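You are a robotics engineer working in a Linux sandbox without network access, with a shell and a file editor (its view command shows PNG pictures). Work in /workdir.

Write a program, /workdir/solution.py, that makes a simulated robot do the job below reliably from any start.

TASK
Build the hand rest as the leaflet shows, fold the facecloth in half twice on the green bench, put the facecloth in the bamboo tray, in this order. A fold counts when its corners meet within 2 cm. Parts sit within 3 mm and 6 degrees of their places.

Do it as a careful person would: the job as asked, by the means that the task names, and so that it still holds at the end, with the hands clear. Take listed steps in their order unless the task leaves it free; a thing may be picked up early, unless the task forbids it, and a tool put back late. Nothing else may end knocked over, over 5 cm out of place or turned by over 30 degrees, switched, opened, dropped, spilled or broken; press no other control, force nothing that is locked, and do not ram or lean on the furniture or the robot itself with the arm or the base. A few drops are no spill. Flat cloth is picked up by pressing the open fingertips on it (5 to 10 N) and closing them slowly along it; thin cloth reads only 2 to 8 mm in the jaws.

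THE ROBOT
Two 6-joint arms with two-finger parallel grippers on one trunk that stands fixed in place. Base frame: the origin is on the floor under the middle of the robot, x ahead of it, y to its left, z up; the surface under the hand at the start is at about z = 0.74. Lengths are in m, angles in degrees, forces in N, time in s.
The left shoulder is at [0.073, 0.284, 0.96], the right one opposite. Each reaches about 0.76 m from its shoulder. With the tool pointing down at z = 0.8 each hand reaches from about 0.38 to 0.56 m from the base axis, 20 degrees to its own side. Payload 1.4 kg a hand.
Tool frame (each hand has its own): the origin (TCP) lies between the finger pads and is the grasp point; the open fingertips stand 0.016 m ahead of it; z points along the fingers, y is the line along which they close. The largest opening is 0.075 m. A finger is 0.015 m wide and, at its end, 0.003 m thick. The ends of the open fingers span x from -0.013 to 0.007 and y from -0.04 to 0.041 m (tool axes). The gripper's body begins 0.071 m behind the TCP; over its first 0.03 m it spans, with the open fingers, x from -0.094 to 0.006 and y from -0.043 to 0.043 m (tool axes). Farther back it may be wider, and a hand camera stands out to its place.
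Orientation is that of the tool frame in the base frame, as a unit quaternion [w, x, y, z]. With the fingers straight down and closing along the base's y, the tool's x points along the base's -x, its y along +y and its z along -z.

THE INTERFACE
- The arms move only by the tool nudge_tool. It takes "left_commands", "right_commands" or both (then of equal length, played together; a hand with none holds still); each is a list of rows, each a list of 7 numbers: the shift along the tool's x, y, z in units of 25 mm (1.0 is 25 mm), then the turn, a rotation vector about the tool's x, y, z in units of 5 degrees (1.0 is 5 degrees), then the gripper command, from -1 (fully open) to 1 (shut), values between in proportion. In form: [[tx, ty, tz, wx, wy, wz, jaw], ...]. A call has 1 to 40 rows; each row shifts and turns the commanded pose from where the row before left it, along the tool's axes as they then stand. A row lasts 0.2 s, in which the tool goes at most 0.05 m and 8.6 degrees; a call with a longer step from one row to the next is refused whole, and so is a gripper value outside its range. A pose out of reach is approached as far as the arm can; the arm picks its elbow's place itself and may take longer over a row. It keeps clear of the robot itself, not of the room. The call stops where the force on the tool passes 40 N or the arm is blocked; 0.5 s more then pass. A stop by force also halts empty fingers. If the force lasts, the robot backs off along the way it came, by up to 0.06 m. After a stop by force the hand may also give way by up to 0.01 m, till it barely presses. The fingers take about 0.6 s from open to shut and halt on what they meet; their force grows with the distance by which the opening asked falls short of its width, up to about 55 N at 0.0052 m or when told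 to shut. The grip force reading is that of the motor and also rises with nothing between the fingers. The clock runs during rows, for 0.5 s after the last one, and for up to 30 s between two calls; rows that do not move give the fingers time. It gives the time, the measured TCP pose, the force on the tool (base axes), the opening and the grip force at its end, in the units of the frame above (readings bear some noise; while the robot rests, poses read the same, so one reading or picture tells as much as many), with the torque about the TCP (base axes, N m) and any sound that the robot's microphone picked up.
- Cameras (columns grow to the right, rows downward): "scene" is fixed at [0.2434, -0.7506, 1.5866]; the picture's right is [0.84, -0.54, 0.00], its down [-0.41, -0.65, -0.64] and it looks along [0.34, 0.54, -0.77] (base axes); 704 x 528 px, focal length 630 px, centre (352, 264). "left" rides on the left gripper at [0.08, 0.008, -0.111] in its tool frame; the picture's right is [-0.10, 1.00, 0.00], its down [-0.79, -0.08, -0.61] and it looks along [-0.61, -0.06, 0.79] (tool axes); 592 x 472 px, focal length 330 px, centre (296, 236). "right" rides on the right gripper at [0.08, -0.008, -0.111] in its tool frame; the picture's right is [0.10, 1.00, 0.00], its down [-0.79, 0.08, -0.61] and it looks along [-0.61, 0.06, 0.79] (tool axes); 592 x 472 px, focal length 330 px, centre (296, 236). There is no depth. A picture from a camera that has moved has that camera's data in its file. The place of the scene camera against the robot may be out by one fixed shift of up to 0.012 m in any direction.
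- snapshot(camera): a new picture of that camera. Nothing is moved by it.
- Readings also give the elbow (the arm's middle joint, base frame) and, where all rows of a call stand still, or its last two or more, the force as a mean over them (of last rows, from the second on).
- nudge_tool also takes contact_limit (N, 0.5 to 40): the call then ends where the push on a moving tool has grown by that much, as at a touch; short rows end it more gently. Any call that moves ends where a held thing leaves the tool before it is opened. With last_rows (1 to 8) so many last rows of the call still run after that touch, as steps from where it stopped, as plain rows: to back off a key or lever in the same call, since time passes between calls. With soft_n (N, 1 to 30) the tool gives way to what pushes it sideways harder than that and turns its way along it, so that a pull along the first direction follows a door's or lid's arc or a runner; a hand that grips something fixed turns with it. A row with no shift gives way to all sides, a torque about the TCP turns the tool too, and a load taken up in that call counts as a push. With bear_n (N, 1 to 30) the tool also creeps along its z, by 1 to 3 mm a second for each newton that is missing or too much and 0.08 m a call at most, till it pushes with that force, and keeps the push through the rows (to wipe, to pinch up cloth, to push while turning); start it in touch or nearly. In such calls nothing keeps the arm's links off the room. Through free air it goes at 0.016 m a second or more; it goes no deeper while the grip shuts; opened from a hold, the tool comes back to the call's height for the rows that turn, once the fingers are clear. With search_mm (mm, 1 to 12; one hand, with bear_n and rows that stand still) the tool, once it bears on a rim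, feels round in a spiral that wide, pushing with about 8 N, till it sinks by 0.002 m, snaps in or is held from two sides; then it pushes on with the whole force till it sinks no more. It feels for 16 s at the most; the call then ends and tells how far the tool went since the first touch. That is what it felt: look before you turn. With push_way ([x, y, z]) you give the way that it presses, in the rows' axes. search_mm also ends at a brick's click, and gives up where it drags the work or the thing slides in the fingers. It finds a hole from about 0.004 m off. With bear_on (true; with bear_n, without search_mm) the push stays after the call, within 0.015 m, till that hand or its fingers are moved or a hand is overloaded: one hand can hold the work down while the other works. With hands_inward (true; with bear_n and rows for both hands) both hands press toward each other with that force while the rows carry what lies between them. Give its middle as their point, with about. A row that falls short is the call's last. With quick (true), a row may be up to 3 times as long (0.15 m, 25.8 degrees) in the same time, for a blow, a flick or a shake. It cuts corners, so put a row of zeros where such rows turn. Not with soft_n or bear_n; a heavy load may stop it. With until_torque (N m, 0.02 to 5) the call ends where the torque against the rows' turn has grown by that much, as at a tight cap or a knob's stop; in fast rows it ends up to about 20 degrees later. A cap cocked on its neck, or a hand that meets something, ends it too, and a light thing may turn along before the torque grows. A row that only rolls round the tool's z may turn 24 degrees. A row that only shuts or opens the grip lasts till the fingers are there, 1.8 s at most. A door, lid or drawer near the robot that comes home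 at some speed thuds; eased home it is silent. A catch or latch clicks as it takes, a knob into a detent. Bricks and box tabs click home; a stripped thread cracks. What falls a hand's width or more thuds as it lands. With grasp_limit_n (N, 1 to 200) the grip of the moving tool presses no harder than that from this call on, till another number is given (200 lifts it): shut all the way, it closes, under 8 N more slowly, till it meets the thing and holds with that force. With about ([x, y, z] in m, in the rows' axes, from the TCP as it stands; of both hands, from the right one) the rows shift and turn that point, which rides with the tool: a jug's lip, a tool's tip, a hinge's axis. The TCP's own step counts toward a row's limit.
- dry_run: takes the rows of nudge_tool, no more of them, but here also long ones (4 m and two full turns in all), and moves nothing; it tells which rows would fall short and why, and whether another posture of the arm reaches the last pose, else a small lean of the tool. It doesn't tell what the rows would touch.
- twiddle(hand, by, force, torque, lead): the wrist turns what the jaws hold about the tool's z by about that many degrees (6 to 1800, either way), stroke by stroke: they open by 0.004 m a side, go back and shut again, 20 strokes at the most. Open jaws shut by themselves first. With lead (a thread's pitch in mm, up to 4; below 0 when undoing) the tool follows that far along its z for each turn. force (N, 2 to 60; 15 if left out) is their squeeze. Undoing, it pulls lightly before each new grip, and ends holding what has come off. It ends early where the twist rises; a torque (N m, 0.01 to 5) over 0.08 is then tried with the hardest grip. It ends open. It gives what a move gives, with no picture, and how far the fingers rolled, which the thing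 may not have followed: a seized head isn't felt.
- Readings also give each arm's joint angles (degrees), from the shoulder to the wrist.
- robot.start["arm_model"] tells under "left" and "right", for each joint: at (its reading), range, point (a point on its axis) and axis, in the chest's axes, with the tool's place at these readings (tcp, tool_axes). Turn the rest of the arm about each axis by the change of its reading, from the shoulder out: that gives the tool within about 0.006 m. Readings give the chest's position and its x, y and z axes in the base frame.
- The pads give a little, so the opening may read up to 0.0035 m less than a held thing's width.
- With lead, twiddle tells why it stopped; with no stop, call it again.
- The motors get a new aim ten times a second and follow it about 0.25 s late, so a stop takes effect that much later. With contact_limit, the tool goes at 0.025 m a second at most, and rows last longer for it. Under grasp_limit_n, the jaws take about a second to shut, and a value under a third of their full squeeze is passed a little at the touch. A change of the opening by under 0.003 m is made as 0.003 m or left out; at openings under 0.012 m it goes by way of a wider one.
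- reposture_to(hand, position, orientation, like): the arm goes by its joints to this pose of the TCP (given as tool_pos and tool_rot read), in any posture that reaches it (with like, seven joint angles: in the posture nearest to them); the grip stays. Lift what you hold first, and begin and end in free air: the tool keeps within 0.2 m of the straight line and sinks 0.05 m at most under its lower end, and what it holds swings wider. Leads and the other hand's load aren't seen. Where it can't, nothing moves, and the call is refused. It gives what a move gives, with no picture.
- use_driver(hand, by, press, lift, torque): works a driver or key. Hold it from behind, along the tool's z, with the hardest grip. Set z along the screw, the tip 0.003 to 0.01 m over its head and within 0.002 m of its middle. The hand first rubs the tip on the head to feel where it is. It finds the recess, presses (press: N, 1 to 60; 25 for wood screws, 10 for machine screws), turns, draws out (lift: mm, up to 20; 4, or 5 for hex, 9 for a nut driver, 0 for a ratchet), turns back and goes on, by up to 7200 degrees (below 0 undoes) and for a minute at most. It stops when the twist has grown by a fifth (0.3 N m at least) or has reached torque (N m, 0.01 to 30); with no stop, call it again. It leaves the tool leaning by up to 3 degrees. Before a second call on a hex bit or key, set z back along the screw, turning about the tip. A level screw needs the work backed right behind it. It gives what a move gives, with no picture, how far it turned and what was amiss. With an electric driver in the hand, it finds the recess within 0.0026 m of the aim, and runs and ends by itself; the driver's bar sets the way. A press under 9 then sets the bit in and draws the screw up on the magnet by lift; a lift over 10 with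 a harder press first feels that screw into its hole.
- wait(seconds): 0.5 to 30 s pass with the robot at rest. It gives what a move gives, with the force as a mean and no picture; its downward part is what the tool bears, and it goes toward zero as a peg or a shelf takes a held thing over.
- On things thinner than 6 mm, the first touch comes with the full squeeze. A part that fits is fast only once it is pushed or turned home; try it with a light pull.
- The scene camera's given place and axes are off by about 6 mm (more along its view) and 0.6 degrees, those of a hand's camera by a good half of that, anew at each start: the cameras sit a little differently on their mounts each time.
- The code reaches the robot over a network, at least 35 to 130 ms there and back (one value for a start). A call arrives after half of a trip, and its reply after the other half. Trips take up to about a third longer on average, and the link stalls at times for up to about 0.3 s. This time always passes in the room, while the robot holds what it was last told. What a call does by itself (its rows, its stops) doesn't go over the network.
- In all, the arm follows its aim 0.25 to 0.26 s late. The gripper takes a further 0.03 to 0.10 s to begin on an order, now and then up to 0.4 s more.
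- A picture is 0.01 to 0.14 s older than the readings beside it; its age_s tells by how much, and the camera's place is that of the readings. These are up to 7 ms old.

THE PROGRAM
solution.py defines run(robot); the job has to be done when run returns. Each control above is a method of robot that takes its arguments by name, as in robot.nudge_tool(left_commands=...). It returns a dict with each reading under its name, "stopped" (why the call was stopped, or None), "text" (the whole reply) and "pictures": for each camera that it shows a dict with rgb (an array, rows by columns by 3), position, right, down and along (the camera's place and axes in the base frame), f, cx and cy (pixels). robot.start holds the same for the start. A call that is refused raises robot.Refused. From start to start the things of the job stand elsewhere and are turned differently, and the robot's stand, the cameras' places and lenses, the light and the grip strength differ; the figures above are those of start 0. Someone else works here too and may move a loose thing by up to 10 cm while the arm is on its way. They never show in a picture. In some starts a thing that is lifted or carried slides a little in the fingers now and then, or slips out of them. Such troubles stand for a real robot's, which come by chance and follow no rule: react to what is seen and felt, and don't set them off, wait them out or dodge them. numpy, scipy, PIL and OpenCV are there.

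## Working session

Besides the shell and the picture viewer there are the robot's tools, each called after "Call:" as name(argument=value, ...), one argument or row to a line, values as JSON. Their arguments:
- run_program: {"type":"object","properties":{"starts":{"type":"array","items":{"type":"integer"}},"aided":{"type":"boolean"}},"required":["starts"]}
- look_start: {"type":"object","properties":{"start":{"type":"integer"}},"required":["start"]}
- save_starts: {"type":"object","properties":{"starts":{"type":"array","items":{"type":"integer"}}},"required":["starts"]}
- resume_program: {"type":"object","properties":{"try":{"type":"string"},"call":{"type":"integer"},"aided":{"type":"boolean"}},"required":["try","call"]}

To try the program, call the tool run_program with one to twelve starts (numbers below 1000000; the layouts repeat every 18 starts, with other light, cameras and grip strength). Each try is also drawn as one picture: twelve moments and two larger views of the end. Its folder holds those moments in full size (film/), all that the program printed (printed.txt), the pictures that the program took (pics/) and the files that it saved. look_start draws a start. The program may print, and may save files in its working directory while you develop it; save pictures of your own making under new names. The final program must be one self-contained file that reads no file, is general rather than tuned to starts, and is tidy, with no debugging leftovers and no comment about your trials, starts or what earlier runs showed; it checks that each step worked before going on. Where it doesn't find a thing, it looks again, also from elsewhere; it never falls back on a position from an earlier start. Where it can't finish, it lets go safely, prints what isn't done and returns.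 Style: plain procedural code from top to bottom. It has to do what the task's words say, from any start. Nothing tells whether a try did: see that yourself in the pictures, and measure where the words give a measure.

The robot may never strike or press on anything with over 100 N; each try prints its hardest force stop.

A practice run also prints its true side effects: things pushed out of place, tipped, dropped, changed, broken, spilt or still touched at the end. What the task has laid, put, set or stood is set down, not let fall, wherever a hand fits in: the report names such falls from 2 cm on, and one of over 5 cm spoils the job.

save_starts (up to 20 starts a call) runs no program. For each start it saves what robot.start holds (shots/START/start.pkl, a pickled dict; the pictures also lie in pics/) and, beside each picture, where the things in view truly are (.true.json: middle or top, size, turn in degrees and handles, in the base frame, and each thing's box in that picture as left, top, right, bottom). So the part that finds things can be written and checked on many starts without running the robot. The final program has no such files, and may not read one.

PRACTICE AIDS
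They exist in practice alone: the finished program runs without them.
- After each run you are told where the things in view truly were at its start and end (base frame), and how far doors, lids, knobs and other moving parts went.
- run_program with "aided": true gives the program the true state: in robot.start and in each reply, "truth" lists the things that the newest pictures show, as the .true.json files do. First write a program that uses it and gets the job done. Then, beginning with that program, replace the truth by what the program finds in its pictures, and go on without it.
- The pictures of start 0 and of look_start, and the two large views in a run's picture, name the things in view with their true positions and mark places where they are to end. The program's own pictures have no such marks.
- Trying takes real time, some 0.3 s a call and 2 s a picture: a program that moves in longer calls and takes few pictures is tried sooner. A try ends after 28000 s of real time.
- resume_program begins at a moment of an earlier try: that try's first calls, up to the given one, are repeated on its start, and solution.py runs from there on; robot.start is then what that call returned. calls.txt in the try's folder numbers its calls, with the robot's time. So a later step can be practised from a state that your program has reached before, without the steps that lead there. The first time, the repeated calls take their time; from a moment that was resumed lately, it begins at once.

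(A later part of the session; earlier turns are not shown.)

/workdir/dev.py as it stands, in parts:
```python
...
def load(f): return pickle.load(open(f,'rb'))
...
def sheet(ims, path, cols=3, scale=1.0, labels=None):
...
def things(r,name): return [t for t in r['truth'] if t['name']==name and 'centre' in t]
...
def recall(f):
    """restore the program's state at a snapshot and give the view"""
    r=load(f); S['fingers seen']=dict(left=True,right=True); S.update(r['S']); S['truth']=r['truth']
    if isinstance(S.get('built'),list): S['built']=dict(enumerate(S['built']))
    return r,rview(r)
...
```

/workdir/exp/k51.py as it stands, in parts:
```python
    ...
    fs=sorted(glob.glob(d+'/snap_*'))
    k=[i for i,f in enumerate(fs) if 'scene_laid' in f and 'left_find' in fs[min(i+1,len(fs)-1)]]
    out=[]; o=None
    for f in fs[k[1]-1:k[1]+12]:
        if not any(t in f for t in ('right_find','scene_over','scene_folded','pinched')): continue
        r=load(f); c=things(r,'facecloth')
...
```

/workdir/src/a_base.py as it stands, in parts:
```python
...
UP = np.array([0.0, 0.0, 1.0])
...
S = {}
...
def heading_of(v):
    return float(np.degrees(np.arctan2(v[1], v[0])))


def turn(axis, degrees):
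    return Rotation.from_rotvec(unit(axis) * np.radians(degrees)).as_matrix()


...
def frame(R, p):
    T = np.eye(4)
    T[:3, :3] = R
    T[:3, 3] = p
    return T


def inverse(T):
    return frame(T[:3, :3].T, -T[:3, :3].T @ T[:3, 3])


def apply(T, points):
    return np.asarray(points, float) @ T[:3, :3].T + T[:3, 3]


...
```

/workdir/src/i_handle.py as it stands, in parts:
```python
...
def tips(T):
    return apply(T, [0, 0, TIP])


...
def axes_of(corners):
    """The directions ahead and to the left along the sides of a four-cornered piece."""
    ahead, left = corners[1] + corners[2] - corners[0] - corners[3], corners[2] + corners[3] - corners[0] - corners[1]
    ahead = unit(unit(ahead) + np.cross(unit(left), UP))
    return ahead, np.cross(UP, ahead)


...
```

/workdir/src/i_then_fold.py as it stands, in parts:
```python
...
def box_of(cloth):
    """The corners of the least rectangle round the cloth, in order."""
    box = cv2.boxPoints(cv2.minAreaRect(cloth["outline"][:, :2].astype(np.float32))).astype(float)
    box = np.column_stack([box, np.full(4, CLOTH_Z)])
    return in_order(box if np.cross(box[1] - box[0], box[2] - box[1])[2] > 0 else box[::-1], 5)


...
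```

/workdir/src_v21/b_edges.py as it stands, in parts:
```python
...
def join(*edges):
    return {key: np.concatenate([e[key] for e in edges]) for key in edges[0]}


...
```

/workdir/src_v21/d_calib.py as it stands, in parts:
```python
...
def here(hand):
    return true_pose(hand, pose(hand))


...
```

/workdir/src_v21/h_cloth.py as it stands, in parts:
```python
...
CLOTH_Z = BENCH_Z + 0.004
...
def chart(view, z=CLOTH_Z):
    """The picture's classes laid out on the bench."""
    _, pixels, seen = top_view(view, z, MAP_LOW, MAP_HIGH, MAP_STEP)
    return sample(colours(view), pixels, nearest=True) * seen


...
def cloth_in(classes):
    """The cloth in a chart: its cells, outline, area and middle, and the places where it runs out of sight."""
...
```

Call:
run_program(
  starts=[54,55,56,57,58,59,60,62,65,66,68,70],
  aided=true,
)

```text
start 54: the program ran to its end; ended at 585 s after 342 calls; force stops 0; side effects: none; picture: runs/036_start54/film.png
truly, at the start (base frame, m): walnut bridge middle [0.446, -0.419, 0.756], turned 155.0 degrees; brass leg middle [0.553, -0.315, 0.782], turned -26.0 degrees; brass leg middle [0.472, -0.275, 0.782], turned -26.0 degrees; wrist cushion middle [0.531, -0.375, 0.759], turned 152.0 degrees; wrist cushion middle [0.429, -0.325, 0.759], turned 156.0 degrees; facecloth middle [0.479, 0.192, 0.755], its own corners [[0.428, 0.248, 0.743], [0.363, 0.136, 0.752], [0.596, 0.139, 0.743], [0.561, 0.337, 0.746]], 48% lying open; green bench top [0.577, -0.053, 0.74], turned -90.0 degrees; bamboo tray top [0.471, -0.369, 0.747], turned 154.0 degrees; bamboo tray middle [0.457, -0.397, 0.751], turned 154.0 degrees
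truly, at the end (base frame, m): walnut bridge middle [0.408, -0.497, 0.816], turned 154.0 degrees; brass leg middle [0.345, -0.466, 0.782], turned -91.0 degrees; brass leg middle [0.472, -0.527, 0.782], turned 16.0 degrees; wrist cushion middle [0.362, -0.475, 0.832], turned 154.0 degrees; wrist cushion middle [0.453, -0.519, 0.832], turned 154.0 degrees; facecloth middle [0.535, 0.078, 0.752], its own corners [[0.561, 0.008, 0.743], [0.642, -0.012, 0.743], [0.629, 0.022, 0.749], [0.546, 0.026, 0.743]], 36% lying open; green bench top [0.577, -0.053, 0.74], turned -90.0 degrees; bamboo tray top [0.471, -0.369, 0.747], turned 154.0 degrees; bamboo tray middle [0.457, -0.397, 0.751], turned 154.0 degrees
Not done: fold the facecloth twice, put the facecloth in the tray (the folds did not come out right).

start 55: the program ran to its end; ended at 137 s after 69 calls; force stops 0; side effects: none; picture: runs/036_start55/film.png
truly, at the start (base frame, m): walnut bridge middle [0.42, -0.159, 0.756], turned 22.0 degrees; brass leg middle [0.424, -0.308, 0.782], turned -159.0 degrees; brass leg middle [0.508, -0.276, 0.782], turned -159.0 degrees; wrist cushion middle [0.394, -0.251, 0.759], turned 19.0 degrees; wrist cushion middle [0.501, -0.21, 0.759], turned 23.0 degrees; facecloth middle [0.492, 0.267, 0.756], its own corners [[0.464, 0.291, 0.743], [0.378, 0.243, 0.75], [0.595, 0.233, 0.743], [0.546, 0.401, 0.745]], 43% lying open; green bench top [0.527, 0.047, 0.74], turned -90.0 degrees; bamboo tray top [0.44, -0.211, 0.747], turned 21.0 degrees; bamboo tray middle [0.429, -0.182, 0.751], turned 21.0 degrees
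truly, at the end (base frame, m): walnut bridge middle [0.42, -0.159, 0.756], turned 22.0 degrees; brass leg middle [0.323, -0.104, 0.782], turned 109.0 degrees; brass leg middle [0.454, -0.053, 0.782], turned 170.0 degrees; wrist cushion middle [0.394, -0.251, 0.759], turned 19.0 degrees; wrist cushion middle [0.501, -0.21, 0.759], turned 23.0 degrees; facecloth middle [0.492, 0.267, 0.756], its own corners [[0.464, 0.291, 0.743], [0.378, 0.243, 0.75], [0.595, 0.233, 0.743], [0.546, 0.401, 0.745]], 43% lying open; green bench top [0.527, 0.047, 0.74], turned -90.0 degrees; bamboo tray top [0.44, -0.211, 0.747], turned 21.0 degrees; bamboo tray middle [0.429, -0.182, 0.751], turned 21.0 degrees
Not done: build the hand rest, fold the facecloth twice, put the facecloth in the tray (no loose bridge was found).

start 56: the program ran to its end; ended at 633 s after 359 calls; force stops 0; side effects: none; picture: runs/036_start56/film.png
truly, at the start (base frame, m): walnut bridge middle [0.461, -0.262, 0.756], turned 87.0 degrees; brass leg middle [0.598, -0.322, 0.782], turned -94.0 degrees; brass leg middle [0.605, -0.232, 0.782], turned -94.0 degrees; wrist cushion middle [0.534, -0.324, 0.759], turned 84.0 degrees; wrist cushion middle [0.542, -0.211, 0.759], turned 88.0 degrees; facecloth middle [0.556, 0.329, 0.754], its own corners [[0.496, 0.405, 0.743], [0.434, 0.289, 0.753], [0.672, 0.252, 0.743], [0.67, 0.454, 0.746]], 51% lying open; green bench top [0.627, 0.097, 0.74], turned -90.0 degrees; bamboo tray top [0.517, -0.266, 0.747], turned 86.0 degrees; bamboo tray middle [0.486, -0.264, 0.751], turned 86.0 degrees
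truly, at the end (base frame, m): walnut bridge middle [0.375, -0.256, 0.816], turned 86.0 degrees; brass leg middle [0.371, -0.326, 0.782], turned -94.0 degrees; brass leg middle [0.38, -0.186, 0.782], turned -63.0 degrees; wrist cushion middle [0.371, -0.307, 0.832], turned -94.0 degrees; wrist cushion middle [0.378, -0.205, 0.832], turned -94.0 degrees; facecloth middle [0.549, 0.133, 0.75], its own corners [[0.555, 0.056, 0.749], [0.672, 0.066, 0.743], [0.651, 0.072, 0.75], [0.544, 0.055, 0.744]], 37% lying open; green bench top [0.627, 0.097, 0.74], turned -90.0 degrees; bamboo tray top [0.517, -0.266, 0.747], turned 86.0 degrees; bamboo tray middle [0.486, -0.264, 0.751], turned 86.0 degrees
Not done: fold the facecloth twice, put the facecloth in the tray (the folds did not come out right).

start 57: the program ran to its end; ended at 707 s after 398 calls; force stops 0; side effects: none; picture: runs/036_start57/film.png
truly, at the start (base frame, m): walnut bridge middle [0.46, -0.277, 0.756], turned 173.0 degrees; brass leg middle [0.528, -0.144, 0.782], turned -8.0 degrees; brass leg middle [0.439, -0.132, 0.782], turned -8.0 degrees; wrist cushion middle [0.526, -0.209, 0.759], turned 170.0 degrees; wrist cushion middle [0.413, -0.193, 0.759], turned 174.0 degrees; facecloth middle [0.455, 0.153, 0.756], its own corners [[0.399, 0.205, 0.743], [0.347, 0.086, 0.753], [0.584, 0.103, 0.743], [0.496, 0.302, 0.746]], 45% lying open; green bench top [0.528, -0.003, 0.74], turned -90.0 degrees; bamboo tray top [0.467, -0.222, 0.747], turned 172.0 degrees; bamboo tray middle [0.463, -0.252, 0.751], turned 172.0 degrees
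truly, at the end (base frame, m): walnut bridge middle [0.448, -0.363, 0.816], turned 172.0 degrees; brass leg middle [0.379, -0.353, 0.782], turned -73.0 degrees; brass leg middle [0.518, -0.372, 0.782], turned 27.0 degrees; wrist cushion middle [0.396, -0.357, 0.832], turned 172.0 degrees; wrist cushion middle [0.498, -0.37, 0.832], turned 172.0 degrees; facecloth middle [0.503, 0.066, 0.751], its own corners [[0.569, 0.024, 0.746], [0.611, 0.03, 0.743], [0.592, 0.036, 0.75], [0.565, 0.016, 0.745]], 30% lying open; green bench top [0.528, -0.003, 0.74], turned -90.0 degrees; bamboo tray top [0.467, -0.222, 0.747], turned 172.0 degrees; bamboo tray middle [0.463, -0.252, 0.751], turned 172.0 degrees
Not done: put the facecloth in the tray (the facecloth does not lie in the well).

start 58: the program ran to its end; ended at 541 s after 313 calls; force stops 0; side effects: none; picture: runs/036_start58/film.png
truly, at the start (base frame, m): walnut bridge middle [0.353, -0.201, 0.756], turned 8.0 degrees; brass leg middle [0.321, -0.347, 0.782], turned -173.0 degrees; brass leg middle [0.41, -0.336, 0.782], turned -173.0 degrees; wrist cushion middle [0.306, -0.285, 0.759], turned 5.0 degrees; wrist cushion middle [0.419, -0.271, 0.759], turned 9.0 degrees; facecloth middle [0.444, 0.223, 0.755], its own corners [[0.404, 0.282, 0.743], [0.324, 0.183, 0.752], [0.549, 0.159, 0.743], [0.55, 0.353, 0.746]], 48% lying open; green bench top [0.527, 0.047, 0.74], turned -90.0 degrees; bamboo tray top [0.36, -0.257, 0.747], turned 7.0 degrees; bamboo tray middle [0.356, -0.226, 0.751], turned 7.0 degrees
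truly, at the end (base frame, m): walnut bridge middle [0.342, -0.116, 0.816], turned 7.0 degrees; brass leg middle [0.273, -0.124, 0.782], turned -157.0 degrees; brass leg middle [0.412, -0.107, 0.782], turned 113.0 degrees; wrist cushion middle [0.291, -0.121, 0.832], turned 7.0 degrees; wrist cushion middle [0.392, -0.11, 0.832], turned 7.0 degrees; facecloth middle [0.547, 0.201, 0.75], its own corners [[0.556, 0.122, 0.749], [0.676, 0.153, 0.744], [0.656, 0.149, 0.748], [0.546, 0.118, 0.746]], 37% lying open; green bench top [0.527, 0.047, 0.74], turned -90.0 degrees; bamboo tray top [0.36, -0.257, 0.747], turned 7.0 degrees; bamboo tray middle [0.356, -0.226, 0.751], turned 7.0 degrees
truly, parts that move: light switch rocker turns from -7 (shut) to 7 (open) degrees: 7 at the start, 7 to 7 on the way, 7 at the end
Not done: fold the facecloth twice, put the facecloth in the tray (the folds did not come out right).

start 59: the program ran to its end; ended at 533 s after 314 calls; force stops 0; side effects: none; picture: runs/036_start59/film.png
truly, at the start (base frame, m): walnut bridge middle [0.429, -0.225, 0.756], turned -25.0 degrees; brass leg middle [0.322, -0.329, 0.782], turned 154.0 degrees; brass leg middle [0.403, -0.369, 0.782], turned 154.0 degrees; wrist cushion middle [0.344, -0.269, 0.759], turned -28.0 degrees; wrist cushion middle [0.446, -0.319, 0.759], turned -24.0 degrees; facecloth middle [0.455, 0.301, 0.755], its own corners [[0.412, 0.362, 0.743], [0.335, 0.263, 0.753], [0.56, 0.239, 0.743], [0.562, 0.43, 0.746]], 49% lying open; green bench top [0.577, 0.097, 0.74], turned -90.0 degrees; bamboo tray top [0.404, -0.275, 0.747], turned -26.0 degrees; bamboo tray middle [0.417, -0.247, 0.751], turned -26.0 degrees
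truly, at the end (base frame, m): walnut bridge middle [0.465, -0.147, 0.816], turned -26.0 degrees; brass leg middle [0.403, -0.116, 0.782], turned -179.0 degrees; brass leg middle [0.529, -0.178, 0.782], turned 155.0 degrees; wrist cushion middle [0.419, -0.125, 0.832], turned -26.0 degrees; wrist cushion middle [0.511, -0.169, 0.832], turned -26.0 degrees; facecloth middle [0.473, 0.252, 0.756], its own corners [[0.515, 0.176, 0.747], [0.49, 0.167, 0.785], [0.47, 0.199, 0.766], [0.509, 0.179, 0.743]], 23% lying open; green bench top [0.577, 0.097, 0.74], turned -90.0 degrees; bamboo tray top [0.404, -0.275, 0.747], turned -26.0 degrees; bamboo tray middle [0.417, -0.247, 0.751], turned -26.0 degrees
Not done: fold the facecloth twice, put the facecloth in the tray (the folds did not come out right).

start 60: the program ran to its end; ended at 688 s after 366 calls; force stops 0; side effects: none; picture: runs/036_start60/film.png
truly, at the start (base frame, m): walnut bridge middle [0.391, -0.43, 0.756], turned 73.0 degrees; brass leg middle [0.51, -0.52, 0.782], turned -108.0 degrees; brass leg middle [0.537, -0.435, 0.782], turned -108.0 degrees; wrist cushion middle [0.447, -0.508, 0.759], turned 70.0 degrees; wrist cushion middle [0.482, -0.399, 0.759], turned 74.0 degrees; facecloth middle [0.456, 0.2, 0.755], its own corners [[0.395, 0.234, 0.743], [0.362, 0.113, 0.755], [0.58, 0.188, 0.743], [0.479, 0.362, 0.746]], 48% lying open; green bench top [0.528, -0.053, 0.74], turned -90.0 degrees; bamboo tray top [0.444, -0.447, 0.747], turned 72.0 degrees; bamboo tray middle [0.415, -0.437, 0.751], turned 72.0 degrees
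truly, at the end (base frame, m): walnut bridge middle [0.309, -0.403, 0.816], turned -108.0 degrees; brass leg middle [0.33, -0.337, 0.782], turned 133.0 degrees; brass leg middle [0.288, -0.47, 0.782], turned -96.0 degrees; wrist cushion middle [0.293, -0.451, 0.832], turned -108.0 degrees; wrist cushion middle [0.325, -0.354, 0.832], turned 72.0 degrees; facecloth middle [0.497, -0.378, 0.767], its own corners [[0.529, -0.342, 0.749], [0.378, -0.455, 0.75], [0.391, -0.452, 0.759], [0.448, -0.308, 0.743]], 32% lying open; green bench top [0.528, -0.053, 0.74], turned -90.0 degrees; bamboo tray top [0.444, -0.447, 0.747], turned 72.0 degrees; bamboo tray middle [0.415, -0.437, 0.751], turned 72.0 degrees
Not done: put the facecloth in the tray (the facecloth fell open).

start 62: the program ran to its end; ended at 648 s after 356 calls; force stops 0; side effects: none; picture: runs/036_start62/film.png
truly, at the start (base frame, m): walnut bridge middle [0.418, -0.187, 0.756], turned -96.0 degrees; brass leg middle [0.284, -0.12, 0.782], turned 83.0 degrees; brass leg middle [0.273, -0.209, 0.782], turned 83.0 degrees; wrist cushion middle [0.348, -0.121, 0.759], turned -99.0 degrees; wrist cushion middle [0.334, -0.234, 0.759], turned -95.0 degrees; facecloth middle [0.488, 0.209, 0.756], its own corners [[0.442, 0.292, 0.743], [0.362, 0.186, 0.757], [0.592, 0.112, 0.743], [0.598, 0.328, 0.746]], 47% lying open; green bench top [0.577, 0.047, 0.74], turned -90.0 degrees; bamboo tray top [0.362, -0.18, 0.747], turned -97.0 degrees; bamboo tray middle [0.393, -0.184, 0.751], turned -97.0 degrees; hand rest leaflet middle [0.796, -0.157, 0.873], turned -92.0 degrees
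truly, at the end (base frame, m): walnut bridge middle [0.503, -0.199, 0.816], turned -97.0 degrees; brass leg middle [0.495, -0.267, 0.782], turned 126.0 degrees; brass leg middle [0.512, -0.128, 0.782], turned -13.0 degrees; wrist cushion middle [0.496, -0.249, 0.832], turned -97.0 degrees; wrist cushion middle [0.509, -0.148, 0.832], turned -97.0 degrees; facecloth middle [0.459, 0.191, 0.753], its own corners [[0.526, 0.147, 0.748], [0.573, 0.16, 0.743], [0.547, 0.147, 0.759], [0.518, 0.125, 0.753]], 30% lying open; bamboo tray middle [0.393, -0.184, 0.751], turned -97.0 degrees
Not done: put the facecloth in the tray (the facecloth does not lie in the well).

start 65: the program ran to its end; ended at 154 s after 101 calls; force stops 0; side effects: none; picture: runs/036_start65/film.png
truly, at the start (base frame, m): walnut bridge middle [0.304, -0.243, 0.756], turned 69.0 degrees; brass leg middle [0.417, -0.342, 0.782], turned -112.0 degrees; brass leg middle [0.45, -0.258, 0.782], turned -112.0 degrees; wrist cushion middle [0.355, -0.325, 0.759], turned 66.0 degrees; wrist cushion middle [0.397, -0.219, 0.759], turned 70.0 degrees; facecloth middle [0.372, 0.307, 0.755], its own corners [[0.302, 0.332, 0.743], [0.298, 0.205, 0.752], [0.494, 0.32, 0.743], [0.371, 0.47, 0.746]], 48% lying open; green bench top [0.477, 0.147, 0.74], turned -90.0 degrees; bamboo tray top [0.356, -0.264, 0.747], turned 68.0 degrees; bamboo tray middle [0.327, -0.253, 0.751], turned 68.0 degrees; hand rest leaflet middle [0.689, 0.003, 0.873], turned -95.0 degrees
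truly, at the end (base frame, m): walnut bridge middle [0.224, -0.212, 0.816], turned 68.0 degrees; brass leg middle [0.198, -0.277, 0.782], turned -49.0 degrees; brass leg middle [0.249, -0.147, 0.782], turned -111.0 degrees; wrist cushion middle [0.354, -0.325, 0.759], turned 66.0 degrees; wrist cushion middle [0.396, -0.219, 0.759], turned 70.0 degrees; facecloth middle [0.372, 0.307, 0.755], its own corners [[0.302, 0.332, 0.743], [0.298, 0.205, 0.752], [0.494, 0.32, 0.743], [0.371, 0.47, 0.746]], 48% lying open; green bench top [0.477, 0.147, 0.74], turned -90.0 degrees; bamboo tray top [0.356, -0.264, 0.747], turned 68.0 degrees; bamboo tray middle [0.327, -0.253, 0.751], turned 68.0 degrees
Not done: build the hand rest, fold the facecloth twice, put the facecloth in the tray (the hand rest is not complete).

start 66: the program ran to its end; ended at 623 s after 351 calls; force stops 0; side effects: none; picture: runs/036_start66/film.png
truly, at the start (base frame, m): walnut bridge middle [0.535, -0.262, 0.756], turned 2.0 degrees; brass leg middle [0.486, -0.403, 0.782], turned -179.0 degrees; brass leg middle [0.576, -0.402, 0.782], turned -179.0 degrees; wrist cushion middle [0.478, -0.339, 0.759], turned -1.0 degrees; wrist cushion middle [0.592, -0.338, 0.759], turned 3.0 degrees; facecloth middle [0.592, 0.169, 0.756], its own corners [[0.55, 0.234, 0.743], [0.471, 0.131, 0.751], [0.702, 0.104, 0.743], [0.695, 0.296, 0.746]], 48% lying open; green bench top [0.628, -0.003, 0.74], turned -90.0 degrees; bamboo tray top [0.535, -0.318, 0.747], turned 1.0 degrees
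truly, at the end (base frame, m): walnut bridge middle [0.535, -0.235, 0.778], turned -2.0 degrees; brass leg middle [0.464, -0.176, 0.782], turned 90.0 degrees; brass leg middle [0.604, -0.178, 0.783], turned 164.0 degrees; wrist cushion middle [0.585, -0.241, 0.759], turned -4.0 degrees; facecloth middle [0.598, 0.143, 0.754], its own corners [[0.619, 0.041, 0.744], [0.663, 0.116, 0.778], [0.69, 0.151, 0.747], [0.636, 0.061, 0.766]], 29% lying open; green bench top [0.628, -0.003, 0.74], turned -90.0 degrees; bamboo tray top [0.535, -0.318, 0.747], turned 1.0 degrees; bamboo tray middle [0.535, -0.287, 0.751], turned 1.0 degrees
Not done: fold the facecloth twice, put the facecloth in the tray (the folds did not come out right).

start 68: the program ran to its end; ended at 644 s after 375 calls; force stops 0; side effects: none; picture: runs/036_start68/film.png
truly, at the start (base frame, m): walnut bridge middle [0.494, -0.233, 0.756], turned 174.0 degrees; brass leg middle [0.559, -0.098, 0.782], turned -7.0 degrees; brass leg middle [0.47, -0.088, 0.782], turned -7.0 degrees; wrist cushion middle [0.559, -0.163, 0.759], turned 171.0 degrees; wrist cushion middle [0.446, -0.15, 0.759], turned 175.0 degrees; facecloth middle [0.527, 0.176, 0.755], its own corners [[0.461, 0.195, 0.743], [0.442, 0.087, 0.752], [0.649, 0.195, 0.743], [0.52, 0.343, 0.745]], 48% lying open; green bench top [0.627, -0.003, 0.74], turned -90.0 degrees; bamboo tray top [0.5, -0.177, 0.747], turned 173.0 degrees; bamboo tray middle [0.497, -0.208, 0.751], turned 173.0 degrees
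truly, at the end (base frame, m): walnut bridge middle [0.483, -0.318, 0.816], turned 174.0 degrees; brass leg middle [0.415, -0.31, 0.782], turned 102.0 degrees; brass leg middle [0.554, -0.326, 0.782], turned 153.0 degrees; wrist cushion middle [0.432, -0.313, 0.832], turned 173.0 degrees; wrist cushion middle [0.534, -0.324, 0.832], turned 174.0 degrees; facecloth middle [0.53, 0.077, 0.751], its own corners [[0.638, 0.054, 0.743], [0.626, 0.041, 0.754], [0.595, 0.022, 0.747], [0.606, 0.031, 0.751]], 30% lying open; green bench top [0.627, -0.003, 0.74], turned -90.0 degrees; bamboo tray top [0.5, -0.177, 0.747], turned 174.0 degrees; bamboo tray middle [0.497, -0.208, 0.751], turned 174.0 degrees
Not done: put the facecloth in the tray (the facecloth does not lie in the well).

start 70: the program ran to its end; ended at 752 s after 403 calls; force stops 0; side effects: none; picture: runs/036_start70/film.png
truly, at the start (base frame, m): walnut bridge middle [0.487, -0.28, 0.756], turned 0.0 degrees; brass leg middle [0.434, -0.42, 0.782], turned 179.0 degrees; brass leg middle [0.524, -0.422, 0.782], turned 179.0 degrees; wrist cushion middle [0.429, -0.356, 0.759], turned -3.0 degrees; wrist cushion middle [0.542, -0.358, 0.759], turned 1.0 degrees; facecloth middle [0.58, 0.101, 0.755], its own corners [[0.522, 0.155, 0.743], [0.469, 0.034, 0.752], [0.7, 0.062, 0.743], [0.654, 0.25, 0.746]], 48% lying open; green bench top [0.577, -0.053, 0.74], turned -90.0 degrees; bamboo tray top [0.486, -0.336, 0.747], turned -1.0 degrees; bamboo tray middle [0.487, -0.305, 0.751], turned -1.0 degrees
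truly, at the end (base frame, m): walnut bridge middle [0.49, -0.194, 0.816], turned -1.0 degrees; brass leg middle [0.42, -0.192, 0.782], turned 89.0 degrees; brass leg middle [0.56, -0.195, 0.782], turned -13.0 degrees; wrist cushion middle [0.439, -0.193, 0.832], turned -1.0 degrees; wrist cushion middle [0.542, -0.195, 0.832], turned -1.0 degrees; facecloth middle [0.541, 0.086, 0.755], its own corners [[0.595, 0.022, 0.748], [0.552, 0.017, 0.788], [0.542, 0.014, 0.769], [0.587, 0.018, 0.744]], 23% lying open; green bench top [0.577, -0.053, 0.74], turned -90.0 degrees; bamboo tray top [0.486, -0.336, 0.747], turned -1.0 degrees; bamboo tray middle [0.487, -0.305, 0.751], turned -1.0 degrees
Not done: put the facecloth in the tray (the facecloth does not lie in the well).
```

```bash
cd /workdir; python3 exp/f10.py 036 | cut -c1-200; python3 exp/f2.py 036 54,56,57,58,59,60,62,66,68,70 | cut -c1-330; for s in 54 56 57 58 59 60 62 66 68 70; do echo == $s; sed -n '/ drag /,$p' runs/036_start$s/log.txt | grep -v TRUTH | cut -c1-130 | head -9; done
```

```text
036/54 B R 3.3 over( 25, 35, 11) end( 13,  7, 22) low(  0,  0)(-13,-10) miss( -5, -2, -1)| L 2.1 over( 20, 44, 11) end( 10, 50,  3) low( -1, -7)(-11, -7) miss(  5,  0,  2)
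036/56 A R 2.3 over( 15,  0, 20) end( 13,-11,  3) low(  0,  0)(  0,  0) miss( -5, -1,  1)| L 2.3 over( 12, 22, 16) end( 10,  1,  7) low(  0, -6)(  1, -4) miss(  4,  0,  1)
036/57 A R 3.1 over( 11, -2, 20) end( 12,-13,  3) low(  2,  2)(  0,  0) miss(  0,  2,  3)| L 2.4 over( 12, 24, 14) end( 12,  3,  8) low(  1,-10)(  1, -3) miss(  3,  2,  2)
036/58 B R 2.3 over( 14,  7, 21) end( 12, -2,  6) low(  0,  0)(  0,  0) miss( -2, -1,  0)| L 2.3 over(  9, 26, 22) end( 12,  2,  6) low(  3, -6)( -1, -3) miss(  1,  0,  1)
036/59 A R 2.5 over( 14, 20, 14) end( 17,-26, 11) low(  6,-13)( -4,  0) miss( -5, -1, -1)| L 2.4 over( 16, 18, 20) end(  6, -3,  7) low(  0,  0)( -2, -4) miss( 13,  0,  8)
036/60 A R 2.6 over( 23,  9, 11) end( 16, -4, 13) low( -3, -3)(  0,  0) miss( -4,  0,  0)| L 2.3 over( -1, 22, 16) end(  8,  3,  5) low(  1, -3)(  0, -3) miss(  4,  1,  3)
036/62 A R 2.7 over( 22,  7, 16) end( 18,-16, 16) low( -1,  0)( -1,  1) miss( -7,  0, -2)| L 2.5 over( 11, 43, 16) end( 15, 19, -4) low(  0,  0)( -1,  0) miss(  6,  0,  2)
036/66 A R 3.2 over(  1, 10, 23) end(  8, 39, 18) low( 33,  0)(  0,  0) miss(-13, -3, -3)| L 4.1 over( -2, 26, 38) end(  2, 26, 37) low( 42,-57)( -5,-11) miss( 14,  3,  1)
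036/68 A R 2.5 over( 18, -3, 14) end( 20,-17,  4) low(  1,  3)(  3, -2) miss( -3, -1,  2)| L 2.6 over( -1, 26, 17) end( 13,  7, 14) low(  2,-11)(  4,  2) miss(  5,  4,  0)
036/70 A R 3.4 over(  7,  5, 17) end(  9, -4, 14) low(  7,  1)(  0,  0) miss( -6, -4,  0)| L 2.3 over(  9, 28, 26) end( 10,  2,  6) low(  8,-10)( -3,  0) miss( 14, -2, 13)
54 hang z 58 54; w294 yaw2 z0,8; fold N(13,7,22) F(11,50,3); |
56 hang z 26 31; w296 yaw3 z1,11; fold N(13,-11,3) F(10,1,7); |
57 hang z 29 28; w294 yaw7 z2,13; fold N(11,-14,3) F(12,2,8); |
58 hang z 23 28; w291 yaw7 z0,11; fold N(12,-2,6) F(12,2,6); |
59 hang z 32 34; w293 yaw3 z2,10; fold N(18,-26,11) F(6,-3,7); |
60 hang z 18 43; w291 yaw7 z1,11; fold N(16,-5,13) F(8,2,5); |; hang z 3 257; w166 yaw-108 z0,29; stow  [188]; end  [188]
62 hang z 44 30; w292 yaw1 z0,11; fold N(18,-16,16) F(15,19,-4); |
66 hang z 25 61; w294 yaw14 z4,2; fold N(17,36,18) F(8,25,37); |
68 hang z 35 56; w294 yaw9 z12,3; fold N(20,-18,4) F(13,6,14); |
70 hang z 23 27; w293 yaw5 z1,10; fold N(9,-4,14) F(10,2,6); |
== 54
[ 548.6]   drag 0.075 0.227 [10.5 71.9  0. ] [41, 29]
[ 548.6]   room 6 13
[ 548.6]   room 6 13
[ 548.6]   room 6 13
[ 548.6]   room 6 13
[ 548.6]   room 6 13
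[ 553.5]   far None 0.0024 0.0024
[ 553.5]   room 3 12
[ 555.6]   far None 0.0024 0.0021
== 56
[ 592.3]   drag 0.09 0.219 [ 5.8 83.3  0. ] [37, 29]
[ 592.3]   room 3 9
[ 592.3]   room 3 9
[ 592.3]   room 3 9
[ 592.3]   room 3 10
[ 592.3]   room 3 10
[ 597.3]   far None 0.0039 0.0036
[ 599.4]   far None 0.0039 0.0036
[ 600.9]   far None 0.0039 0.0036
== 57
[ 542.6]   drag 0.06 0.261 [-4.7 83.3  0. ] [36, 30]
[ 542.6]   room 9 18
[ 542.6]   room 9 18
[ 542.6]   room 9 18
[ 542.6]   room 9 18
[ 542.6]   room 9 18
[ 547.3]   far None 0.0037 0.0041
[ 547.3]   room 6 15
[ 549.3]   far [-51.2  -4.1   1.1] 0.0037 0.0041
== 58
[ 504.5]   drag 0.12 0.198 [ 6.8 85.2  0. ] [36, 31]
[ 504.5]   room 6 8
[ 504.5]   room 6 8
[ 504.5]   room 6 8
[ 504.5]   room 6 10
[ 504.5]   room 3 7
[ 509.9]   far None 0.0036 0.004
[ 511.7]   far None 0.0036 0.004
[ 513.1]   far None 0.0036 0.004
== 59
[ 499.1]   drag 0.12 0.2 [-7.3 82.4  0. ] [41, 28]
[ 499.1]   room 6 13
[ 499.1]   room 3 12
[ 499.1]   room 6 16
[ 499.1]   room 3 18
[ 504.5]   far None 0.0037 0.0076
[ 506.2]   far None 0.0037 0.0076
[ 507.7]   far [-73.5  -9.3  -2.6] 0.0037 0.0075
[ 509.3]   far None 0.0037 0.0075
== 60
[ 554.3]   drag 0.105 0.198 [-1.6 91.6  0. ] [38, 28]
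[ 554.3]   room 3 13
[ 554.3]   room 3 15
[ 554.3]   room 3 14
[ 554.3]   room 3 14
[ 559.5]   far None 0.0026 0.0049
[ 561.7]   far [-17.7  -5.3   1.3] 0.0026 0.0049
[ 563.3]   far [-2.2  0.2  0. ] 0.0026 0.0049
[ 565.1]   far [0.4 2.2 2.5] 0.0026 0.0049
== 62
[ 523.8]   drag 0.12 0.18 [ 8.  64.6  0. ] [43, 29]
[ 523.8]   room 3 9
[ 523.8]   room 3 9
[ 523.8]   room 3 9
[ 523.8]   room 3 9
[ 529.0]   far [ 0.9 28.5  0. ] 0.0036 0.0034
[ 531.3]   far None 0.0036 0.0034
[ 533.0]   far [  0.  -27.2   4.1] 0.0036 0.0034
[ 536.6]   miss [([-1.7, -5.9, -6.8], 0.0034), ([-4.6, -0.4, 1.6], 0.0036)]
== 66
[ 582.2]   drag 0.12 0.207 [ 5.  69.4  0. ] [36, 41]
[ 582.2]   room 3 15
[ 582.2]   room 3 15
[ 582.2]   room 3 15
[ 582.2]   room 3 16
[ 582.2]   room 3 16
[ 587.7]   far None 0.0036 0.0065
[ 589.6]   far [-10.   20.8   0. ] 0.0036 0.0065
[ 591.4]   far [ 5.  42.5  0. ] 0.0036 0.0065
== 68
[ 480.4]   drag 0.09 0.215 [ 0.6 71.6  0. ] [43, 24]
[ 480.4]   room 9 17
[ 480.4]   room 6 6
[ 480.4]   room 9 18
[ 480.4]   room 6 6
[ 480.4]   room 6 9
[ 485.4]   far [ 3.3 37.   0. ] 0.0027 0.0037
[ 485.4]   room 3 16
[ 487.8]   far None 0.0027 0.0037
== 70
[ 617.2]   drag 0.09 0.224 [10.  91.9  0. ] [35, 31]
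[ 617.2]   room 3 14
[ 617.2]   room 3 15
[ 617.2]   room 3 14
[ 617.2]   room 3 14
[ 617.2]   room 3 14
[ 622.0]   far None 0.0042 0.0039
[ 624.0]   far None 0.0042 0.0039
[ 625.6]   far None 0.0042 0.0039
```

```bash
cd /workdir; cat > exp/k53.py <<'EOF'
exec(open('/workdir/dev.py').read())
ims=[];labels=[]
for s in sys.argv[2].split(','):
    d=f'/workdir/runs/{sys.argv[1]}_start{s}'
    fs=sorted(glob.glob(d+'/snap_*'))
    k=[i for i,f in enumerate(fs) if 'land_second' in f]
    out=[]; o=None
    for n,f in enumerate([fs[k[0]-2]]+[fs[i] for i in k][:6]+[f for f in fs[k[-1]:] if 'scene_over' in f or 'scene_folded' in f][:2]):
        r,v=recall(f); c=things(r,'facecloth')
        if not c: continue
        C=np.array(c[0]['own_corners'])
        if o is None: o=np.argsort(-C[:,0]); o=np.r_[o[:2][np.argsort(C[o[:2],2])],o[2:][np.argsort(C[o[2:],2])]]
        out.append(f.split('_')[-1][:3]+' F%d,%d'%tuple(C[o[0],:2]*1000)+' N%d,%d,%d'%tuple((C[o[2]]-C[o[0]])*1000))
        if 'land_second' in f and n<4 and len(sys.argv)>3 and s in sys.argv[3].split(','): ims.append(r['pic']['rgb'][::-1,::-1].copy()); labels.append(s)
    print(s,'|'.join(out))
if ims: sheet(ims,'/workdir/pics/a.png',3,0.6,labels)
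EOF
rm -f pics/a.png; python3 exp/k53.py 036 54,56,57,58,59,60,62,66,68,70 56,57,60,62
```

```text
54 pin F573,25 N-240,-16,-10|sec F545,26 N-186,86,8|sec F545,26 N-155,48,34|sec F545,26 N-131,43,41|sec F545,26 N-102,32,50|sec F546,26 N-80,36,49|sec F546,26 N-56,50,40|fol F546,26 N82,-4,6
56 pin F590,44 N-256,14,0|sec F538,59 N-85,11,96|sec F538,59 N-60,12,73|sec F538,59 N-36,13,75|sec F539,58 N-15,14,69|sec F540,56 N10,19,73|sec F541,55 N34,22,75|fol F544,55 N106,16,6
57 pin F578,-2 N-245,-13,3|sec F553,-5 N-55,8,95|sec F553,-5 N-30,12,75|sec F553,-6 N-45,6,71|sec F554,-6 N-26,9,47|ove F554,-6 N-16,9,27|fol F552,-5 N25,24,21
58 pin F616,133 N-258,-5,3|sec F548,122 N-90,19,94|sec F548,122 N-66,22,75|sec F548,122 N-43,22,69|sec F549,122 N-19,25,70|sec F549,121 N6,30,72|sec F549,120 N31,34,71|fol F546,118 N109,31,2
59 pin F579,196 N-250,-13,-5|sec F498,183 N-71,20,82|sec F498,183 N-43,23,63|sec F498,183 N-19,28,60|sec F498,182 N-48,17,62|sec F498,182 N-32,20,36|ove F496,184 N-19,20,14|fol F509,179 N-39,20,23
60 pin F615,63 N-260,-25,2|sec F551,63 N-95,-5,97|sec F551,63 N-69,-3,76|sec F551,63 N-51,-6,76|sec F551,63 N-33,-4,44|ove F552,63 N-20,-2,24|fol F552,64 N-11,-10,18
62 pin F591,145 N-255,-21,0|sec F507,160 N-87,-24,93|sec F507,160 N-57,8,70|sec F507,159 N-39,12,37|ove F515,146 N-32,1,20|fol F526,147 N21,0,11
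66 pin F649,46 N-259,15,10|sec F578,28 N-98,35,85|sec F577,26 N-72,40,65|sec F573,23 N-43,61,62|sec F571,38 N-14,88,29|ove F602,46 N-16,88,22|fol F619,41 N44,75,34
68 pin F618,29 N-242,-59,9|sec F569,35 N-75,-34,104|sec F568,33 N-48,10,84|sec F568,33 N-31,16,52|ove F568,25 N-16,9,26|fol F586,26 N27,23,6
70 pin F597,26 N-260,4,-1|sec F540,23 N-81,12,88|sec F540,23 N-55,18,71|sec F541,23 N-32,18,69|sec F541,22 N-10,20,65|sec F541,21 N-35,8,70|sec F541,21 N-34,8,45|ove F542,19 N-24,10,19|fol F587,18 N-44,-3,25
```

View /workdir/pics/a.png

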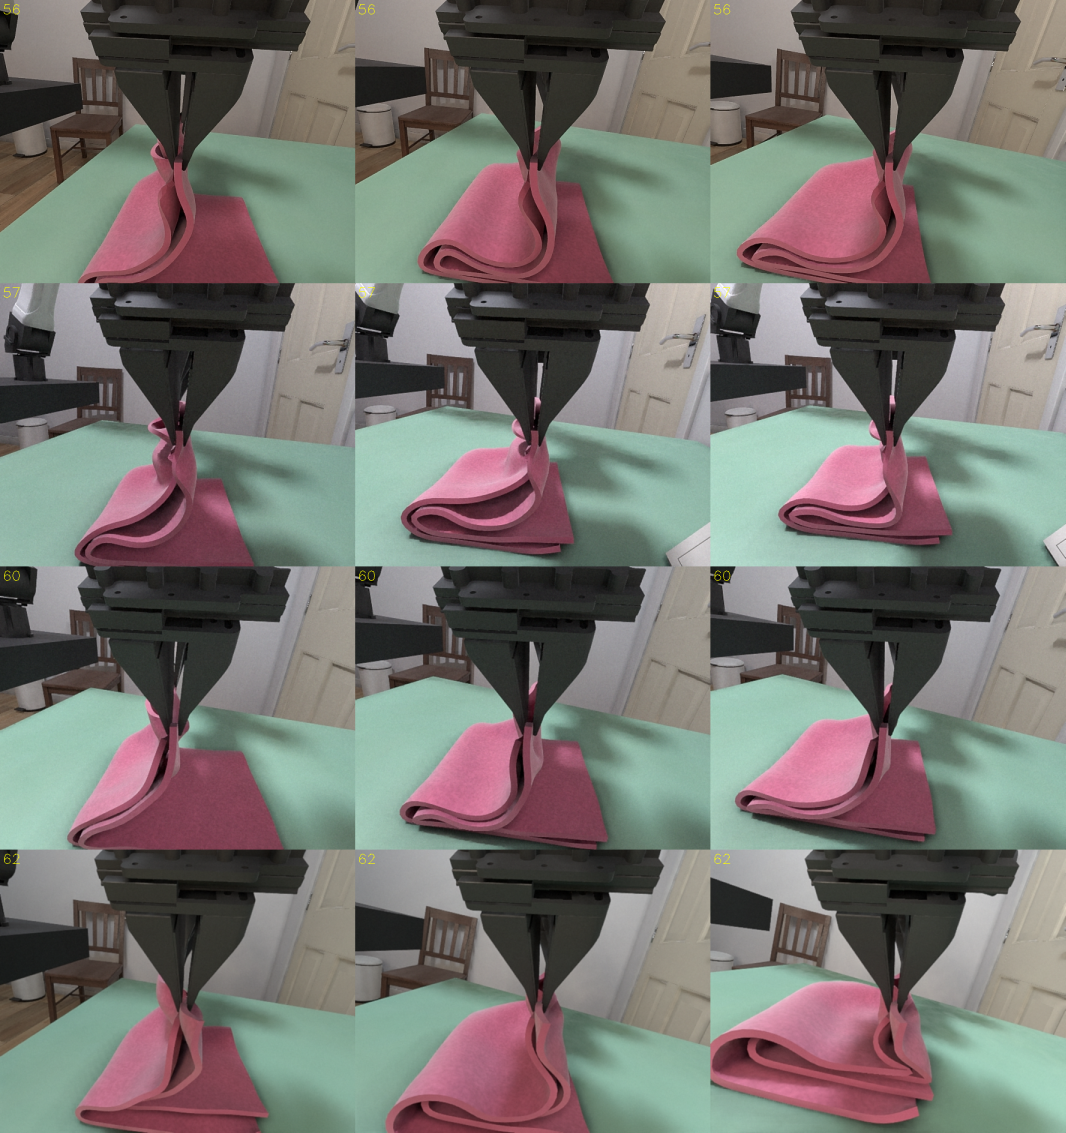

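```bash
cd /workdir; cat > exp/k54.py <<'EOF'
exec(open('/workdir/dev.py').read())
from scipy.stats import theilslopes
def measure(view, ahead, tip):
    cl=cloth_in(chart(view)); 
    F=frame(turn(UP,heading_of(ahead)),tip*[1,1,0]+CLOTH_Z*UP)
    o=apply(inverse(F),cl['outline']); eye=apply(inverse(F),view['T'][:3,3])
    plain=np.linalg.norm(cl["outline"][:,None]-np.vstack([cl["hidden"],[9,9,9]]),axis=2).min(1)>0.002
    res=[]
    for sign,ys in ((-1,np.arange(0.0,0.10,0.005)),(1,np.arange(-0.01,0.06,0.005))):
        pts=[]
        for y in ys:
            ks=np.flatnonzero(abs(o[:,1]-y)<0.002)
            if len(ks):
                k=ks[(sign*o[ks,0]).argmax()]
                if plain[k]: pts.append(o[k])
        pts=np.array(pts)
        if len(pts)<4: res.append((np.nan,np.nan,len(pts))); continue
        m,b=theilslopes(pts[:,0],pts[:,1],method='joint')[:2]; res.append((b,np.degrees(np.arctan(m)),len(pts)))
    return res,eye,cl,F
for run,ss in (('034','0,3,8,12,19,22,33'),('036','56,57,58,60,62,68')):
  for s in ss.split(','):
    d=f'/workdir/runs/{run}_start{s}'; fs=sorted(glob.glob(d+'/snap_*'))
    if run=='034':
        k=[i for i,f in enumerate(fs) if 'scene_laid' in f and 'left_find' in fs[min(i+1,len(fs)-1)]][1]
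        L=[f for f in fs[k:k+9] if 'right_find' in f]
    else: L=[f for f in fs if 'land_second' in f][:6]; k=fs.index(L[0])-1
    r,v=recall([f for f in fs[:k] if 'hover' in f][-1]); ahead,left=axes_of(box_of(S['cloth']))
    C=np.array(things(load(fs[k-1]),'facecloth')[0]['own_corners']); o=np.argsort(-C[:,0]); o=np.r_[o[:2][np.argsort(C[o[:2],2])],o[2:][np.argsort(C[o[2:],2])]]
    E=np.array(things(load([f for f in fs[k:] if 'scene_folded' in f][0]),'facecloth')[0]['own_corners'])[o]; E=(E-E[0])@ahead*1000
    out=[]
    for f in L[-3:]:
        r,v=recall(f); tip=tips(here('right')); (a,b),eye,cl,F=measure(v,ahead,tip)
        al=np.arctan2(eye[0]-a[0],eye[2]); rr=0.014
        D=b[0]-a[0]-rr*(np.tan(al)+1/np.cos(al)-np.pi/2)
        out.append('z%2d far%4.0f/%3.0f rear%4.0f/%3.0f D%4.0f'%((tip[2]-CLOTH_Z)*1000,b[0]*1000,b[1],a[0]*1000,a[1],D*1000))
    print(run,s.ljust(2),' | '.join(out),'=> d %d outer %d inner %d'%tuple(E[1:]))
EOF
python3 exp/k54.py
```

```text
034 0  z40 far  91/  3 rear-112/  1 D 190 | z45 far  48/  3 rear-134/  3 D 166 | z31 far  39/ -3 rear-147/ -3 D 163 => d -2 outer -25 inner -4
034 3  z40 far 116/  0 rear -89/ -1 D 197 | z45 far  57/  1 rear-118/  2 D 161 | z27 far  45/ -3 rear-129/ -1 D 152 => d 1 outer -12 inner 4
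034 8  z46 far 120/  4 rear -97/  5 D 205 | z48 far  51/ -1 rear-130/ -1 D 161 | z32 far  39/  4 rear nan/nan D nan => d 5 outer -11 inner 9
034 12 z42 far 123/  5 rear -89/  0 D 202 | z48 far  88/  1 rear-103/  5 D 179 | z30 far  58/ -3 rear nan/nan D nan => d 7 outer -24 inner 2
034 19 z54 far 113/  3 rear -82/ -8 D 189 | z51 far  51/  3 rear-125/  8 D 160 | z42 far  32/  3 rear-134/ -4 D 145 => d 2 outer -4 inner 21
034 22 z37 far 123/  4 rear -65/ 10 D 181 | z32 far  69/ 11 rear-101/-20 D 155 | z20 far  63/ 14 rear -85/-49 D 133 => d 0 outer -30 inner -21
034 33 z40 far 126/ 10 rear -95/ 10 D 210 | z39 far  71/ 42 rear -85/-19 D 147 | z30 far  31/ 66 rear -88/-49 D 107 => d 0 outer -59 inner -40
036 56 z77 far  26/  9 rear-110/  3 D 129 | z83 far   7/ 28 rear-128/  3 D 125 | z82 far  11/ 29 rear-147/  9 D 144 => d 11 outer 107 inner 128
036 57 z79 far  40/ -5 rear-110/  1 D 141 | z73 far  56/ -4 rear -92/  1 D 142 | z46 far  34/ -2 rear-122/  6 D 137 => d 9 outer 28 inner 45
036 58 z78 far  29/  4 rear-120/  1 D 138 | z82 far   1/ 27 rear-146/ 12 D 129 | z80 far -18/ 33 rear nan/nan D nan => d 10 outer 111 inner 132
036 60 z77 far  76/ -0 rear -91/ -2 D 164 | z78 far  58/  1 rear-107/ -0 D 159 | z46 far  39/ -0 rear-133/  3 D 156 => d 8 outer -12 inner 6
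036 62 z104 far  91/ -4 rear -81/  2 D 171 | z82 far  57/ -6 rear -86/ -6 D 140 | z48 far  43/  5 rear-119/ -6 D 145 => d -10 outer 20 inner 48
036 68 z99 far  83/ 11 rear -84/  0 D 166 | z81 far  57/-13 rear -91/ -2 D 146 | z47 far  41/  2 rear-113/ -1 D 144 => d 11 outer 31 inner 44
```

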